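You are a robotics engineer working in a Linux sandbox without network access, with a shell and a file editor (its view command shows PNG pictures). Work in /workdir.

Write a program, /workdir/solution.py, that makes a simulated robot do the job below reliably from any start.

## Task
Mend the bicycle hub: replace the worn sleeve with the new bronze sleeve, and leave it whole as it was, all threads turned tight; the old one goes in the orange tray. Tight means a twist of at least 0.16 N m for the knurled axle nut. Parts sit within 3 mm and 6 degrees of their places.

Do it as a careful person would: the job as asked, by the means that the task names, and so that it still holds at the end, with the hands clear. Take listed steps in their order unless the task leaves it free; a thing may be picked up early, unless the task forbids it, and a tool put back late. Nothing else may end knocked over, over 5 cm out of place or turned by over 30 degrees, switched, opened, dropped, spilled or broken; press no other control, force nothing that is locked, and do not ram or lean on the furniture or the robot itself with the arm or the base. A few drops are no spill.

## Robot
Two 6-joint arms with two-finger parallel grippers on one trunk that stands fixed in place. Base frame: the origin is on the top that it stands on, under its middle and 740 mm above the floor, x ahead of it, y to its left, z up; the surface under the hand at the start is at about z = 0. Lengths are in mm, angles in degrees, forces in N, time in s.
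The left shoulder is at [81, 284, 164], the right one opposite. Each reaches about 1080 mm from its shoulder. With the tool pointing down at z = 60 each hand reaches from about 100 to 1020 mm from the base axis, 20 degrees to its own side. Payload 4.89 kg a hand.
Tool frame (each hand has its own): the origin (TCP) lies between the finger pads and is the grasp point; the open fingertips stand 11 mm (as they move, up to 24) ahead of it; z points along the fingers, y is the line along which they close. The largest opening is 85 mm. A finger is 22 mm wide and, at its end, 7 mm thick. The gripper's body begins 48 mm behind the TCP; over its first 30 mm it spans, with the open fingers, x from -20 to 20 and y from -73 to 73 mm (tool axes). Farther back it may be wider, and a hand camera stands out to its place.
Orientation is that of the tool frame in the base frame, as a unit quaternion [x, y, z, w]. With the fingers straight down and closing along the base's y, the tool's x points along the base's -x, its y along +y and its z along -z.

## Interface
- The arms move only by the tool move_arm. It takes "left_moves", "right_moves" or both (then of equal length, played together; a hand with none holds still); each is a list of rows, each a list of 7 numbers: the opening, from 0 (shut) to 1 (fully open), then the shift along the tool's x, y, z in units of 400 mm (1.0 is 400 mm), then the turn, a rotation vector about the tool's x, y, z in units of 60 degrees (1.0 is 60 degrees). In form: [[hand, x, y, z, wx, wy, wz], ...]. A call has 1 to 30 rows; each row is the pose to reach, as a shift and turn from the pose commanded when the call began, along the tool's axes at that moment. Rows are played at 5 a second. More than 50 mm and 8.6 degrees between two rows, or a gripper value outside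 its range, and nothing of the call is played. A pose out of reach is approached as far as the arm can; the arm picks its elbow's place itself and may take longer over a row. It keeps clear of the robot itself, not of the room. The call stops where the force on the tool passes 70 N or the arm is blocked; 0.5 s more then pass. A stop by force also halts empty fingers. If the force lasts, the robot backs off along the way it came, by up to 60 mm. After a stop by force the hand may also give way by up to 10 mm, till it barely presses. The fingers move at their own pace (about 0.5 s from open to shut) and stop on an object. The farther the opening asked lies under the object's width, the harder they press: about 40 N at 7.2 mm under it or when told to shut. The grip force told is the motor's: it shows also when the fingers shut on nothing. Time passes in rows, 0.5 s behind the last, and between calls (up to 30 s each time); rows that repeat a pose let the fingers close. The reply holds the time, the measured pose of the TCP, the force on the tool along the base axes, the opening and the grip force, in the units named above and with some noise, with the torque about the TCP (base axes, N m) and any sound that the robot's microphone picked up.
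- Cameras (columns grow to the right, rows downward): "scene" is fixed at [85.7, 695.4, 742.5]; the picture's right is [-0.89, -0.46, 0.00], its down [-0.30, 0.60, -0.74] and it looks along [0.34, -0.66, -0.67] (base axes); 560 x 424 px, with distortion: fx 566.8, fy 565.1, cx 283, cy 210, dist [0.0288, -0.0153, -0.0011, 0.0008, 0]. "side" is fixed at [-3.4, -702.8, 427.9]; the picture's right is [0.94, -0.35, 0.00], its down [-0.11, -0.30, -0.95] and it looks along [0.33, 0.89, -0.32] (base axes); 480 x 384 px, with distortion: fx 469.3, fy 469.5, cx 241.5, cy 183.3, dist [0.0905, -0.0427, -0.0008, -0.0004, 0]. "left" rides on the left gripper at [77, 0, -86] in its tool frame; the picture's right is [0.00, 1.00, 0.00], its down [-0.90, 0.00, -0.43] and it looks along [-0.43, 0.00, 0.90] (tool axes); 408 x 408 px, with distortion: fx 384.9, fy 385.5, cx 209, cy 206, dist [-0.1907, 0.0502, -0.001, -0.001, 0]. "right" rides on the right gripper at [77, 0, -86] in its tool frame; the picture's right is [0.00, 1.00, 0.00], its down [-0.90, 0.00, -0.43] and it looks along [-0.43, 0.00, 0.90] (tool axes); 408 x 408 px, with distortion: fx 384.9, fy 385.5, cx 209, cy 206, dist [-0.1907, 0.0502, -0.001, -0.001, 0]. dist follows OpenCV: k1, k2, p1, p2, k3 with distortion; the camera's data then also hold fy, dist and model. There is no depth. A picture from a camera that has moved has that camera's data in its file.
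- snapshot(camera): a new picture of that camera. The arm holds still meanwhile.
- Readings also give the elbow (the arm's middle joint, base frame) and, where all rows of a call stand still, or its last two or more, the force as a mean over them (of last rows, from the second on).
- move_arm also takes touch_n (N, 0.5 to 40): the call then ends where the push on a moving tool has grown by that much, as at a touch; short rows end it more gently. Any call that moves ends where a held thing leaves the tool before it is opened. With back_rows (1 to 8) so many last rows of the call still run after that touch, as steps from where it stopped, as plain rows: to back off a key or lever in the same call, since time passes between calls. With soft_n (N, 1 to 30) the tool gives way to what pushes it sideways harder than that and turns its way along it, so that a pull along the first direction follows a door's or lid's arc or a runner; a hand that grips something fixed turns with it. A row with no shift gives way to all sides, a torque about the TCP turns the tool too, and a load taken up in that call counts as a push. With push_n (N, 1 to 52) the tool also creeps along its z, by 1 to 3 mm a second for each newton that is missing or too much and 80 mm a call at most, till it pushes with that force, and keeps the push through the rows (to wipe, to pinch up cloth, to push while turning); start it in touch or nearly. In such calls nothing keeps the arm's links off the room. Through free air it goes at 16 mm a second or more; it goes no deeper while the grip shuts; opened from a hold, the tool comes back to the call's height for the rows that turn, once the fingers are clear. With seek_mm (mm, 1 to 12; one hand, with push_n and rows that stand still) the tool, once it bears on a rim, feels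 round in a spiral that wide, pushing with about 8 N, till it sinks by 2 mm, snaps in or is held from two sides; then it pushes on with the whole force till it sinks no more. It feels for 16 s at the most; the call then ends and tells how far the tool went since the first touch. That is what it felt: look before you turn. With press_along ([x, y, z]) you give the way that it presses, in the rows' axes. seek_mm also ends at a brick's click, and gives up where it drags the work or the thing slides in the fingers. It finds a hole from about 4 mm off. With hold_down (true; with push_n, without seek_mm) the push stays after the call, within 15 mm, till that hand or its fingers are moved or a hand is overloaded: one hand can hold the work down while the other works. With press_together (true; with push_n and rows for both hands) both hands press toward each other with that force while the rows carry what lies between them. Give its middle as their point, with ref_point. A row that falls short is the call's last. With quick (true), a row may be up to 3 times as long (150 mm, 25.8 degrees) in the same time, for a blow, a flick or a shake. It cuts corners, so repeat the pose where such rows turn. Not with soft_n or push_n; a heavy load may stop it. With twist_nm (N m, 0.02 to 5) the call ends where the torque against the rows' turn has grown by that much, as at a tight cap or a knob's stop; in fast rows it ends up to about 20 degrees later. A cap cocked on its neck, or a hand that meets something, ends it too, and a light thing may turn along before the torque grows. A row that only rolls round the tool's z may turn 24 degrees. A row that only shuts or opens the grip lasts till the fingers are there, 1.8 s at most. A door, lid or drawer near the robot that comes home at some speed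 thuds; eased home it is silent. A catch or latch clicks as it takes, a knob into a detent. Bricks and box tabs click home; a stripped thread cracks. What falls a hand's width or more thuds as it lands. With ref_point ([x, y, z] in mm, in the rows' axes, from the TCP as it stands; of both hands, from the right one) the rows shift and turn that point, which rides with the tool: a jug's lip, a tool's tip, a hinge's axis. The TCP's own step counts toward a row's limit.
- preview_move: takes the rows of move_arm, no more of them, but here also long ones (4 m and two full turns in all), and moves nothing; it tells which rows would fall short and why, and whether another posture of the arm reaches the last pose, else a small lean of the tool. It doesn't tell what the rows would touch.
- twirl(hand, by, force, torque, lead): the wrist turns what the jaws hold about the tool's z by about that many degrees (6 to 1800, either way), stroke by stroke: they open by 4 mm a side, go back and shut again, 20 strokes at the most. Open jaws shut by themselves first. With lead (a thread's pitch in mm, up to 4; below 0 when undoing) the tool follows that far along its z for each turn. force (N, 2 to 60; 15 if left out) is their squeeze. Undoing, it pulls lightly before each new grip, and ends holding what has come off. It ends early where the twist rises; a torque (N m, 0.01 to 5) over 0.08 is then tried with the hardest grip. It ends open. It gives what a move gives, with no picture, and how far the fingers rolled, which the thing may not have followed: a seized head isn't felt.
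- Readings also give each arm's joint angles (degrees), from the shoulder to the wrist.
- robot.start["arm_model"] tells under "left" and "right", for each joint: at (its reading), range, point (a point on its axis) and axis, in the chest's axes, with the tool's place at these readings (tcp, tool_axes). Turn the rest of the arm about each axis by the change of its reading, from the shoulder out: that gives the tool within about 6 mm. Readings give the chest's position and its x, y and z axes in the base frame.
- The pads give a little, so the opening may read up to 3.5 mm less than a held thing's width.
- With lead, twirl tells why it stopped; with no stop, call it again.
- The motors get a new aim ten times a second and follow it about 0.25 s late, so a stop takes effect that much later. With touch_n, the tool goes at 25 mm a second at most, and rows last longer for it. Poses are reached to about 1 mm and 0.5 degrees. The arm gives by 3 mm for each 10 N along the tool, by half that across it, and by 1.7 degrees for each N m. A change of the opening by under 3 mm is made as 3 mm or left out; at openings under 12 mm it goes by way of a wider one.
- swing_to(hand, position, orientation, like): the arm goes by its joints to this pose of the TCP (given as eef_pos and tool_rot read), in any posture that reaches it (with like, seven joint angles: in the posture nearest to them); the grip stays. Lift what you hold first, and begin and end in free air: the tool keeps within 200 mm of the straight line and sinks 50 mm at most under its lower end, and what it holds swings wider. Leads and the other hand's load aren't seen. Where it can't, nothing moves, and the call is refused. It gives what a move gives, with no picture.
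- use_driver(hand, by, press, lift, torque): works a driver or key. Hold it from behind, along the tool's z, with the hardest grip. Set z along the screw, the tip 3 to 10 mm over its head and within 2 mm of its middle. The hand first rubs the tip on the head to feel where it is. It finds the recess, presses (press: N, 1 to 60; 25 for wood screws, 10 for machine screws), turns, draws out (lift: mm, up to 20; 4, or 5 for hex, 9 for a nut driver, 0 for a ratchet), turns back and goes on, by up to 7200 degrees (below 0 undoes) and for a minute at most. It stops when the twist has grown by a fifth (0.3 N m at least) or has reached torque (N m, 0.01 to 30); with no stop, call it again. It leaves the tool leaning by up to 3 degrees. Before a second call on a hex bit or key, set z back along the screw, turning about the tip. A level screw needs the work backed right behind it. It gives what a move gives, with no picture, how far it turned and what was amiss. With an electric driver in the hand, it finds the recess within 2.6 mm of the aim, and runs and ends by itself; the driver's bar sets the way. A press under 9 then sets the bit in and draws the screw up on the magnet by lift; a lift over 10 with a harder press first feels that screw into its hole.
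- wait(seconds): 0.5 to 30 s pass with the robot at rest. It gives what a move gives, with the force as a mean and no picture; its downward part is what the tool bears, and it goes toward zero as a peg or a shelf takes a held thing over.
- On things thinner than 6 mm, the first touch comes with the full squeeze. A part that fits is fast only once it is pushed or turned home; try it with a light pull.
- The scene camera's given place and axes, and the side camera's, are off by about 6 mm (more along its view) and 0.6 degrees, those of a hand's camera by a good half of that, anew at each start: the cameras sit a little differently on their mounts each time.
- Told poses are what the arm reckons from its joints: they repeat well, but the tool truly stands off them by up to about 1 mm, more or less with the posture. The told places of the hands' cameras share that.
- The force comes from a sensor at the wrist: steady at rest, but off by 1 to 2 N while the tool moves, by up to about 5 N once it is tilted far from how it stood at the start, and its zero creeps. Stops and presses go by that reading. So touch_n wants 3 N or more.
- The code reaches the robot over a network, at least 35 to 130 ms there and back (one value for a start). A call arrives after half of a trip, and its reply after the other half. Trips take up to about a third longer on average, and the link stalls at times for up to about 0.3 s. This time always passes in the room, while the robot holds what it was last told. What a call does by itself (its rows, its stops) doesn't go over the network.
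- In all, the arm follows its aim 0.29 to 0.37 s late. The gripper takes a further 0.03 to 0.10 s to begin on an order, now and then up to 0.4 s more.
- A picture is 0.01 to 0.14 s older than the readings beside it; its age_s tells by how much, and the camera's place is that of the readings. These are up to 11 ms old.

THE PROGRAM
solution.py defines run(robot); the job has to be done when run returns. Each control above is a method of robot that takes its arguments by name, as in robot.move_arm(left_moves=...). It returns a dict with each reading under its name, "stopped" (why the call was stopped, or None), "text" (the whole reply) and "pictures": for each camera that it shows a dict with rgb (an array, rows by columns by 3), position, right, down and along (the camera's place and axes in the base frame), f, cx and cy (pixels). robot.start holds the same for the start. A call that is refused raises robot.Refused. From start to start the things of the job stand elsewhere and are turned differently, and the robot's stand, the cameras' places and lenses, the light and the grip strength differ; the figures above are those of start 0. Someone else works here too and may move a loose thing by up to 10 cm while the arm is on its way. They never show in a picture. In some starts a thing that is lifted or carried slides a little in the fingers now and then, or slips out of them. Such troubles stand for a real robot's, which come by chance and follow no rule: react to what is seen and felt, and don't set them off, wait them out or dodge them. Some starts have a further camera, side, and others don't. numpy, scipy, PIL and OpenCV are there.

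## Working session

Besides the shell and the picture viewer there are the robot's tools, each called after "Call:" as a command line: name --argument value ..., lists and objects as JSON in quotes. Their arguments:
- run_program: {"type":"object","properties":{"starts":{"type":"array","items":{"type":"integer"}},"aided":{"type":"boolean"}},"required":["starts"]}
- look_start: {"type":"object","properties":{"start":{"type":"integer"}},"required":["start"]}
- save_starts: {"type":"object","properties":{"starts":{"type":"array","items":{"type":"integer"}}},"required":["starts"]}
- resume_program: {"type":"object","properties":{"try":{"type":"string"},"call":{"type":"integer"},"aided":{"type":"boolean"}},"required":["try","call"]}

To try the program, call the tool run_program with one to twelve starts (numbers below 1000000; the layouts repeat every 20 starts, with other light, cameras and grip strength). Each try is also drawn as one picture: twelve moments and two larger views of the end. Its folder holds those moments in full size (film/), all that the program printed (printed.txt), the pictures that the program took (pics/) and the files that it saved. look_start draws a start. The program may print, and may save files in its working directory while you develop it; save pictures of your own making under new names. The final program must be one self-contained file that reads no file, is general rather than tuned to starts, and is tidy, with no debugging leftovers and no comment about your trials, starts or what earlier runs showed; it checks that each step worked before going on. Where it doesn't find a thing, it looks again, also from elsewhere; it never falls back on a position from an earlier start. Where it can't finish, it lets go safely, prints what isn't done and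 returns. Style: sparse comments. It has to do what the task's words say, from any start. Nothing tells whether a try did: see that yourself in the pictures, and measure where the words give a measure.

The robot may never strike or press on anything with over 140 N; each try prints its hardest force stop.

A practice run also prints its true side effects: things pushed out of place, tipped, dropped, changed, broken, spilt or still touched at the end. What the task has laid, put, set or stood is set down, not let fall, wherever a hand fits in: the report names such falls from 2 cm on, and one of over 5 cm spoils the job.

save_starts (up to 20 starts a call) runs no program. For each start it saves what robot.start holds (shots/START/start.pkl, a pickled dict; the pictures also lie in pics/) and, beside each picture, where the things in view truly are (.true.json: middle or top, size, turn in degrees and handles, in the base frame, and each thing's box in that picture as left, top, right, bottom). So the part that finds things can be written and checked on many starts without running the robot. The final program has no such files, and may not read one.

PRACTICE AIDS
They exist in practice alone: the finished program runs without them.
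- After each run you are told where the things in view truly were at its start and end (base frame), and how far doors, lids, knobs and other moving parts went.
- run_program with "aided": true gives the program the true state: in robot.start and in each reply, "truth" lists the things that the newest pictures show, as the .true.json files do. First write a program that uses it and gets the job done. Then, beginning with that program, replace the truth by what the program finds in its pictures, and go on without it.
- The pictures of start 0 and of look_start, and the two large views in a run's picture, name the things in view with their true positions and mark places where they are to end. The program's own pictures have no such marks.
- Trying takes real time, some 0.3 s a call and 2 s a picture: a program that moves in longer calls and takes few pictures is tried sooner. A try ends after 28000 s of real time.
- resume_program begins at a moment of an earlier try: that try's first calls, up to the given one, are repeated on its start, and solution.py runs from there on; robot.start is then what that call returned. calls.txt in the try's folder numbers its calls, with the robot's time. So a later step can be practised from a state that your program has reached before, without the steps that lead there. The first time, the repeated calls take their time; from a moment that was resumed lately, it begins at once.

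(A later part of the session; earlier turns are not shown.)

Call:
run_program --starts '[32,35,36,37,38,39,47,48,49,53,54,46]' --aided true

```text
start 32: the program ran to its end; ended at 955 s after 589 calls; force stops 1, the hardest at 94 N; side effects: scrap tray was pushed out of place; picture: runs/017_start32/film.png
truly, at the start (base frame, mm): bronze sleeve middle [196.0, 223.0, 18.0], turned 111.0 degrees; hub shell middle [200.0, 97.0, 76.0], turned -90.0 degrees; sprocket middle [200.0, 97.0, 129.0], turned -90.0 degrees; knurled axle nut middle [200.0, 97.0, 147.0], turned -90.0 degrees; orange tray top [235.0, -62.0, 4.0], turned 7.0 degrees; hub leaflet middle [499.0, 110.0, 133.0], turned -107.0 degrees; orange tray middle [235.0, -62.0, 15.0], turned 7.0 degrees
truly, at the end (base frame, mm): 
DROP ('axle nut', 'take_off') 12 15
the axle nut slipped out of the fingers; trying again
DROP ('worn sleeve', 'discard') 2 5
the worn sleeve slipped out of the fingers; trying again
DROP ('bronze sleeve', 'slide_on') 6 9
the bronze sleeve slipped out of the fingers; trying again
DROP ('bearing', 'slide_on') 1 4
the bearing slipped out of the fingers; trying again
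The hub is mended and the worn sleeve is in the tray.
calls 589 t 955 cpu 103 pics 79

start 35: the program ran to its end; ended at 1541 s after 887 calls; force stops 1, the hardest at 70 N; side effects: none; picture: runs/017_start35/film.png
truly, at the start (base frame, mm): bronze sleeve middle [165.0, 170.0, 18.0], turned -33.0 degrees; hub shell middle [250.0, 147.0, 76.0], turned -90.0 degrees; sprocket middle [250.0, 147.0, 129.0], turned -90.0 degrees; knurled axle nut middle [250.0, 147.0, 147.0], turned -90.0 degrees; orange tray top [250.0, -153.0, 4.0], turned -90.0 degrees; hub leaflet middle [535.0, 175.0, 133.0], turned -101.0 degrees
truly, at the end (base frame, mm): bronze sleeve middle [250.0, 147.0, 72.0], turned -90.0 degrees; hub shell middle [250.0, 146.0, 76.0], turned -90.0 degrees; sprocket middle [249.0, 147.0, 129.0], turned -90.0 degrees; knurled axle nut middle [250.0, 147.0, 147.0], turned 51.0 degrees; worn sleeve middle [251.0, -153.0, 22.0], turned -90.0 degrees; orange tray top [250.0, -153.0, 4.0], turned -90.0 degrees; orange tray middle [250.0, -153.0, 15.0], turned -90.0 degrees; puncture kit middle [170.0, -880.0, 8.0], turned -6.0 degrees
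DROP ('worn sleeve', 'discard') 1 4
the worn sleeve slipped out of the fingers; trying again
the bronze sleeve slipped out of the fingers; trying again
DROP ('bronze sleeve', 'slide_on') 4 7
the bronze sleeve slipped out of the fingers; trying again
DROP ('sprocket', 'slide_on') 0 3
the sprocket slipped out of the fingers; trying again
the sprocket slipped out of the fingers; trying again
DROP ('axle nut', 'screw_on') 1 4
the axle nut slipped out of the fingers; trying again
The hub is mended and the worn sleeve is in the tray.
calls 887 t 1541 cpu 299 pics 138

start 36: the program ran to its end; ended at 748 s after 456 calls; force stops 0; side effects: none; picture: runs/017_start36/film.png
truly, at the start (base frame, mm): bronze sleeve middle [169.0, 20.0, 18.0], turned -96.0 degrees; hub shell middle [250.0, 147.0, 76.0], turned -90.0 degrees; sprocket middle [250.0, 147.0, 129.0], turned -90.0 degrees; knurled axle nut middle [250.0, 147.0, 147.0], turned -90.0 degrees; orange tray top [250.0, -153.0, 4.0], turned -90.0 degrees; hub leaflet middle [521.0, 266.0, 133.0], turned -86.0 degrees
truly, at the end (base frame, mm): bronze sleeve middle [251.0, 147.0, 72.0], turned -93.0 degrees; hub shell middle [250.0, 147.0, 76.0], turned -90.0 degrees; sprocket middle [250.0, 147.0, 129.0], turned -90.0 degrees; knurled axle nut middle [250.0, 147.0, 147.0], turned 61.0 degrees; worn sleeve middle [252.0, -153.0, 22.0], turned -90.0 degrees; orange tray top [250.0, -153.0, 4.0], turned -90.0 degrees; orange tray middle [250.0, -153.0, 15.0], turned -90.0 degrees; puncture kit middle [170.0, -880.0, 8.0], turned -6.0 degrees
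DROP ('bearing', 'take_off') 4 7
the bearing slipped out of the fingers; trying again
DROP ('hub shell', 'take_off') 1 4
the hub shell slipped out of the fingers; trying again
DROP ('bearing', 'slide_on') 0 3
the bearing slipped out of the fingers; trying again
The hub is mended and the worn sleeve is in the tray.
calls 456 t 748 cpu 63 pics 65

start 37: the program ran to its end; ended at 568 s after 353 calls; force stops 0; side effects: none; picture: runs/017_start37/film.png
truly, at the start (base frame, mm): bronze sleeve middle [228.0, -24.0, 18.0], turned -84.0 degrees; hub shell middle [250.0, 147.0, 76.0], turned -90.0 degrees; sprocket middle [250.0, 147.0, 129.0], turned -90.0 degrees; knurled axle nut middle [250.0, 147.0, 147.0], turned -90.0 degrees; orange tray top [250.0, -153.0, 4.0], turned -90.0 degrees; hub leaflet middle [597.0, 177.0, 133.0], turned -80.0 degrees
truly, at the end (base frame, mm): bronze sleeve middle [251.0, 147.0, 72.0], turned -88.0 degrees; hub shell middle [250.0, 147.0, 76.0], turned -90.0 degrees; sprocket middle [250.0, 147.0, 129.0], turned -90.0 degrees; knurled axle nut middle [250.0, 147.0, 147.0], turned 17.0 degrees; worn sleeve middle [252.0, -153.0, 22.0], turned -90.0 degrees; orange tray top [250.0, -153.0, 4.0], turned -90.0 degrees; orange tray middle [250.0, -153.0, 15.0], turned -90.0 degrees; puncture kit middle [170.0, -880.0, 8.0], turned -6.0 degrees
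The hub is mended and the worn sleeve is in the tray.
calls 353 t 568 cpu 37 pics 50

start 38: the program ran to its end; ended at 775 s after 500 calls; force stops 0; side effects: none; picture: runs/017_start38/film.png
truly, at the start (base frame, mm): bronze sleeve middle [361.0, 116.0, 18.0], turned -169.0 degrees; hub shell middle [250.0, 147.0, 76.0], turned -90.0 degrees; sprocket middle [250.0, 147.0, 129.0], turned -90.0 degrees; knurled axle nut middle [250.0, 147.0, 147.0], turned -90.0 degrees; orange tray top [250.0, -153.0, 4.0], turned -90.0 degrees; hub leaflet middle [583.0, 89.0, 133.0], turned -81.0 degrees
truly, at the end (base frame, mm): bronze sleeve middle [249.0, 147.0, 72.0], turned 180.0 degrees; hub shell middle [250.0, 147.0, 76.0], turned -90.0 degrees; sprocket middle [250.0, 148.0, 129.0], turned -44.0 degrees; knurled axle nut middle [250.0, 147.0, 147.0], turned 62.0 degrees; worn sleeve middle [252.0, -152.0, 22.0], turned -90.0 degrees; orange tray top [250.0, -153.0, 4.0], turned -90.0 degrees; orange tray middle [250.0, -153.0, 15.0], turned -90.0 degrees; puncture kit middle [170.0, -880.0, 8.0], turned -6.0 degrees
DROP ('bearing', 'take_off') 3 6
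the bearing slipped out of the fingers; trying again
DROP ('bronze sleeve', 'slide_on') 1 4
the bronze sleeve slipped out of the fingers; trying again
DROP ('bearing', 'slide_on') 4 7
the bearing slipped out of the fingers; trying again
DROP ('sprocket', 'slide_on') 4 7
the sprocket slipped out of the fingers; trying again
The hub is mended and the worn sleeve is in the tray.
calls 500 t 775 cpu 77 pics 71

start 39: the program ran to its end; ended at 724 s after 432 calls; force stops 0; side effects: none; picture: runs/017_start39/film.png
truly, at the start (base frame, mm): bronze sleeve middle [96.0, 21.0, 18.0], turned -170.0 degrees; hub shell middle [250.0, 147.0, 76.0], turned -90.0 degrees; sealed bearing middle [250.0, 147.0, 113.0], turned -90.0 degrees; sprocket middle [250.0, 147.0, 129.0], turned -90.0 degrees; knurled axle nut middle [250.0, 147.0, 147.0], turned -90.0 degrees; orange tray top [250.0, -153.0, 4.0], turned -90.0 degrees; hub leaflet middle [492.0, 209.0, 133.0], turned -72.0 degrees
truly, at the end (base frame, mm): bronze sleeve middle [251.0, 146.0, 72.0], turned -180.0 degrees; hub shell middle [251.0, 146.0, 76.0], turned -90.0 degrees; sealed bearing middle [250.0, 146.0, 113.0], turned -90.0 degrees; sprocket middle [250.0, 146.0, 129.0], turned -90.0 degrees; knurled axle nut middle [250.0, 147.0, 147.0], turned 61.0 degrees; worn sleeve middle [251.0, -153.0, 22.0], turned -90.0 degrees; orange tray top [250.0, -153.0, 4.0], turned -90.0 degrees; orange tray middle [250.0, -153.0, 15.0], turned -90.0 degrees; puncture kit middle [170.0, -880.0, 8.0], turned -6.0 degrees
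DROP ('bronze sleeve', 'slide_on') 2 5
the bronze sleeve slipped out of the fingers; trying again
DROP ('bearing', 'slide_on') 0 3
the bearing slipped out of the fingers; trying again
The hub is mended and the worn sleeve is in the tray.
calls 432 t 724 cpu 55 pics 60

start 47: the program ran to its end; ended at 846 s after 525 calls; force stops 0; side effects: none; picture: runs/017_start47/film.png
truly, at the start (base frame, mm): bronze sleeve middle [120.0, 153.0, 18.0], turned -67.0 degrees; hub shell middle [200.0, 147.0, 76.0], turned -90.0 degrees; sprocket middle [200.0, 147.0, 129.0], turned -90.0 degrees; knurled axle nut middle [200.0, 147.0, 147.0], turned -90.0 degrees; orange tray top [253.0, -14.0, 4.0], turned 71.0 degrees; hub leaflet middle [542.0, 86.0, 133.0], turned -100.0 degrees; orange tray middle [253.0, -14.0, 15.0], turned 71.0 degrees
truly, at the end (base frame, mm): bronze sleeve middle [201.0, 147.0, 72.0], turned -84.0 degrees; hub shell middle [201.0, 147.0, 76.0], turned -90.0 degrees; sprocket middle [200.0, 146.0, 129.0], turned -131.0 degrees; knurled axle nut middle [200.0, 147.0, 147.0], turned 131.0 degrees; worn sleeve middle [251.0, -43.0, 22.0], turned -90.0 degrees; orange tray top [247.0, -43.0, 4.0], turned 65.0 degrees; orange tray middle [247.0, -43.0, 15.0], turned 65.0 degrees; hub leaflet middle [542.0, 86.0, 133.0], turned -100.0 degrees; puncture kit middle [120.0, -880.0, 8.0], turned -6.0 degrees; brown mailer left inner wall middle [170.0, -1008.0, 2.0], turned to 0.0 degrees (shut 90.0, open 0.0); valve box middle [250.0, -880.0, 8.0], turned 5.0 degrees
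truly, parts that move: brown mailer left inner wall turns from 90 (shut) to 0 (open) degrees: 0 at the start, 0 to 0 on the way, 0 at the end
DROP ('axle nut', 'take_off') 3 6
the axle nut slipped out of the fingers; trying again
DROP ('sprocket', 'take_off') 3 6
the sprocket slipped out of the fingers; trying again
the sprocket slipped out of the fingers; trying again
the hub shell slipped out of the fingers; trying again
DROP ('worn sleeve', 'discard') 1 4
the worn sleeve slipped out of the fingers; trying again
DROP ('hub shell', 'slide_on') 1 4
the hub shell slipped out of the fingers; trying again
The hub is mended and the worn sleeve is in the tray.
calls 525 t 846 cpu 108 pics 79

start 48: the program ran to its end; ended at 807 s after 469 calls; force stops 0; side effects: none; picture: runs/017_start48/film.png
truly, at the start (base frame, mm): bronze sleeve middle [217.0, 204.0, 18.0], turned -118.0 degrees; hub shell middle [250.0, 97.0, 76.0], turned -90.0 degrees; sprocket middle [250.0, 97.0, 129.0], turned -90.0 degrees; knurled axle nut middle [250.0, 97.0, 147.0], turned -90.0 degrees; hub leaflet middle [528.0, 96.0, 133.0], turned -90.0 degrees
truly, at the end (base frame, mm): bronze sleeve middle [250.0, 97.0, 72.0], turned -119.0 degrees; hub shell middle [250.0, 97.0, 76.0], turned -21.0 degrees; sprocket middle [250.0, 97.0, 129.0], turned -90.0 degrees; knurled axle nut middle [250.0, 97.0, 147.0], turned 33.0 degrees; worn sleeve middle [250.0, -203.0, 22.0], turned -90.0 degrees; orange tray top [250.0, -203.0, 4.0], turned -90.0 degrees; orange tray middle [250.0, -203.0, 15.0], turned -90.0 degrees; puncture kit middle [170.0, -930.0, 8.0], turned -6.0 degrees
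DROP ('axle nut', 'take_off') 0 3
the axle nut slipped out of the fingers; trying again
DROP ('sprocket', 'take_off') 0 3
the sprocket slipped out of the fingers; trying again
DROP ('hub shell', 'take_off') 3 6
the hub shell slipped out of the fingers; trying again
The hub is mended and the worn sleeve is in the tray.
calls 469 t 807 cpu 119 pics 68

start 49: the program ran to its end; ended at 972 s after 577 calls; force stops 0; side effects: none; picture: runs/017_start49/film.png
truly, at the start (base frame, mm): bronze sleeve middle [215.0, -25.0, 18.0], turned 99.0 degrees; hub shell middle [200.0, 97.0, 76.0], turned -90.0 degrees; sprocket middle [200.0, 97.0, 129.0], turned -90.0 degrees; knurled axle nut middle [200.0, 97.0, 147.0], turned -90.0 degrees; orange tray top [200.0, -203.0, 4.0], turned -90.0 degrees; hub leaflet middle [437.0, 25.0, 133.0], turned -83.0 degrees
truly, at the end (base frame, mm): bronze sleeve middle [201.0, 96.0, 72.0], turned 97.0 degrees; hub shell middle [201.0, 96.0, 76.0], turned 60.0 degrees; sprocket middle [200.0, 97.0, 129.0], turned -89.0 degrees; knurled axle nut middle [200.0, 97.0, 147.0], turned 61.0 degrees; worn sleeve middle [202.0, -230.0, 22.0], turned -102.0 degrees; orange tray top [197.0, -249.0, 4.0], turned -109.0 degrees; orange tray middle [197.0, -249.0, 15.0], turned -109.0 degrees; puncture kit middle [120.0, -930.0, 8.0], turned -6.0 degrees; hub leaflet middle [482.0, 33.0, 133.0], turned -94.0 degrees; valve box middle [250.0, -930.0, 8.0], turned 5.0 degrees
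DROP ('sprocket', 'take_off') 8 11
the sprocket slipped out of the fingers; trying again
DROP ('hub shell', 'take_off') 3 6
the hub shell slipped out of the fingers; trying again
the hub shell slipped out of the fingers; trying again
DROP ('hub shell', 'slide_on') 5 8
the hub shell slipped out of the fingers; trying again
DROP ('sprocket', 'slide_on') 0 3
the sprocket slipped out of the fingers; trying again
The hub is mended and the worn sleeve is in the tray.
calls 577 t 972 cpu 165 pics 88

start 53: the program ran to its end; ended at 1555 s after 1072 calls; force stops 2, the hardest at 168 N; side effects: none; picture: runs/017_start53/film.png
truly, at the start (base frame, mm): bronze sleeve middle [266.0, 89.0, 18.0], turned 124.0 degrees; hub shell middle [150.0, 47.0, 76.0], turned -90.0 degrees; sprocket middle [150.0, 47.0, 129.0], turned -90.0 degrees; knurled axle nut middle [150.0, 47.0, 147.0], turned -90.0 degrees; orange tray top [90.0, -154.0, 4.0], turned -104.0 degrees; hub leaflet middle [511.0, -18.0, 133.0], turned -102.0 degrees
truly, at the end (base frame, mm): bronze sleeve middle [151.0, 47.0, 72.0], turned 121.0 degrees; hub shell middle [150.0, 47.0, 76.0], turned -90.0 degrees; sprocket middle [150.0, 47.0, 129.0], turned -91.0 degrees; knurled axle nut middle [274.0, 104.0, 14.0], turned 44.0 degrees; worn sleeve middle [90.0, -156.0, 22.0], turned -45.0 degrees; orange tray top [90.0, -154.0, 4.0], turned -104.0 degrees; hub leaflet middle [511.0, -18.0, 133.0], turned -102.0 degrees; orange tray middle [90.0, -154.0, 15.0], turned -104.0 degrees; puncture kit middle [70.0, -980.0, 8.0], turned -6.0 degrees; valve box middle [200.0, -980.0, 8.0], turned 5.0 degrees
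DROP ('hub shell', 'take_off') 2 5
the hub shell slipped out of the fingers; trying again
DROP ('worn sleeve', 'discard') 2 5
the worn sleeve slipped out of the fingers; trying again
DROP ('bearing', 'slide_on') 0 3
the bearing slipped out of the fingers; trying again
DROP ('axle nut', 'screw_on') 7 10
the axle nut slipped out of the fingers; trying again
Stopped: the axle nut was not found. Not done: screw the axle nut on tight; put the worn sleeve in the tray.
calls 1072 t 1555 cpu 405 pics 129

start 54: the program ran to its end; ended at 949 s after 591 calls; force stops 0; side effects: none; picture: runs/017_start54/film.png
truly, at the start (base frame, mm): bronze sleeve middle [371.0, -41.0, 18.0], turned 108.0 degrees; hub shell middle [250.0, 97.0, 76.0], turned -90.0 degrees; sprocket middle [250.0, 97.0, 129.0], turned -90.0 degrees; knurled axle nut middle [250.0, 97.0, 147.0], turned -90.0 degrees; orange tray top [154.0, -54.0, 4.0], turned -173.0 degrees; hub leaflet middle [591.0, 60.0, 133.0], turned -94.0 degrees
truly, at the end (base frame, mm): bronze sleeve middle [250.0, 98.0, 72.0], turned 111.0 degrees; hub shell middle [250.0, 97.0, 76.0], turned -153.0 degrees; sprocket middle [249.0, 97.0, 129.0], turned -90.0 degrees; knurled axle nut middle [250.0, 97.0, 147.0], turned 68.0 degrees; worn sleeve middle [162.0, -63.0, 22.0], turned 150.0 degrees; orange tray top [158.0, -63.0, 4.0], turned -179.0 degrees; orange tray middle [158.0, -63.0, 15.0], turned -179.0 degrees; puncture kit middle [170.0, -930.0, 8.0], turned -6.0 degrees
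DROP ('worn sleeve', 'discard') 8 11
the worn sleeve slipped out of the fingers; trying again
DROP ('hub shell', 'slide_on') 1 4
the hub shell slipped out of the fingers; trying again
DROP ('bearing', 'slide_on') 3 6
the bearing slipped out of the fingers; trying again
The hub is mended and the worn sleeve is in the tray.
calls 591 t 949 cpu 98 pics 83

start 46: the program ran to its end; ended at 653 s after 401 calls; force stops 0; side effects: none; picture: runs/017_start46/film.png
truly, at the start (base frame, mm): bronze sleeve middle [133.0, -2.0, 18.0], turned 147.0 degrees; hub shell middle [250.0, 147.0, 76.0], turned -90.0 degrees; sealed bearing middle [250.0, 147.0, 113.0], turned -90.0 degrees; sprocket middle [250.0, 147.0, 129.0], turned -90.0 degrees; knurled axle nut middle [250.0, 147.0, 147.0], turned -90.0 degrees; orange tray top [329.0, -69.0, 4.0], turned -133.0 degrees; hub leaflet middle [505.0, 244.0, 133.0], turned -91.0 degrees; orange tray middle [329.0, -69.0, 15.0], turned -133.0 degrees
truly, at the end (base frame, mm): bronze sleeve middle [251.0, 147.0, 72.0], turned -49.0 degrees; hub shell middle [250.0, 147.0, 76.0], turned -90.0 degrees; sealed bearing middle [249.0, 147.0, 113.0], turned -90.0 degrees; sprocket middle [250.0, 148.0, 129.0], turned 48.0 degrees; knurled axle nut middle [250.0, 147.0, 147.0], turned 62.0 degrees; worn sleeve middle [331.0, -69.0, 22.0], turned -105.0 degrees; orange tray top [329.0, -69.0, 4.0], turned -133.0 degrees; orange tray middle [329.0, -69.0, 15.0], turned -133.0 degrees; hub leaflet middle [505.0, 244.0, 133.0], turned -91.0 degrees; puncture kit middle [170.0, -880.0, 8.0], turned -6.0 degrees
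DROP ('sprocket', 'take_off') 5 8
the sprocket slipped out of the fingers; trying again
The hub is mended and the worn sleeve is in the tray.
calls 401 t 653 cpu 62 pics 55
```

```bash
cd /workdir; ls; ls runs | tail -15; cat lg.sh sk.sh; wc -l src/*
```

```text
__pycache__
base.py
build.sh
dv.py
ed.py
exp1.py
exp2.py
exp3.py
exp4.py
exp5.py
exp6.py
exp7.py
lg.sh
mont.py
pics
runs
shots
show.py
sk.sh
solution.py
src
start0
tmp
016_start31
016_start33
016_start34
017_start32
017_start35
017_start36
017_start37
017_start38
017_start39
017_start46
017_start47
017_start48
017_start49
017_start53
017_start54
#!/bin/bash
# lg.sh run from_call to_call : log lines without the entry lines
awk -v a=$2 -v b=$3 '{ if (match($0,/^ *#[0-9]+/)) {s=substr($0,RSTART,RLENGTH); sub(/ *#/,"",s); n=s+0} if (n>=a && n<=b) print }' /workdir/runs/$1/log.txt | grep -v "^ *> \(look\|resting\|leaning\|plan_\|candidates\|confirm\|gauge\|fetch\|pulls\|is_seated\)\|^ \[\|^ \.\.\.\|< look\|< fetch\|< pick" | sed 's/ *$//; s/R(\(-\?[0-9]*\) \[ *-\?0\. *-\?0\. *-\?0\.\])/R\1/; s/\[0.0, 0.0, 1.0\]/Z/g; s/  \+/ /g' | cut -c1-${4:-170}
#!/bin/bash
# sk.sh run pattern nth lines : search skeleton after nth match
n=$(grep -n "$2" /workdir/runs/$1/log.txt | sed -n "$3p" | cut -d: -f1)
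tail -n +$n /workdir/runs/$1/log.txt | grep "PIC\|< candidates\|> inspect\|< identify\|< look = None\|< plan_\|!\|truth\|< confirm\|drag\|trying\|< locate\|withdraw\|< leaning" | sed 's/^ *//; s/  \+/ /g; s/\[0.0, 0.0, 1.0\]/Z/g; s/#[0-9]* PIC /P/; s/ cpu.*//; s/<[a-z ]* None [^>]*>, //' | awk '{ if ($0==prev) next; prev=$0; if ($0 ~ /^truth/) { if ($0==lt) next; lt=$0 } print }' | head -${4:-60} | cut -c1-${5:-130} | paste -sd'|' | fold -w 4000
   77 src/a_head.py
  115 src/b_arm.py
  114 src/c_shape.py
  172 src/d_view.py
   93 src/e_find.py
  218 src/f_bench.py
  776 src/g_job.py
    2 src/k_const.py
  146 src/z_dev.py
 1713 total
```

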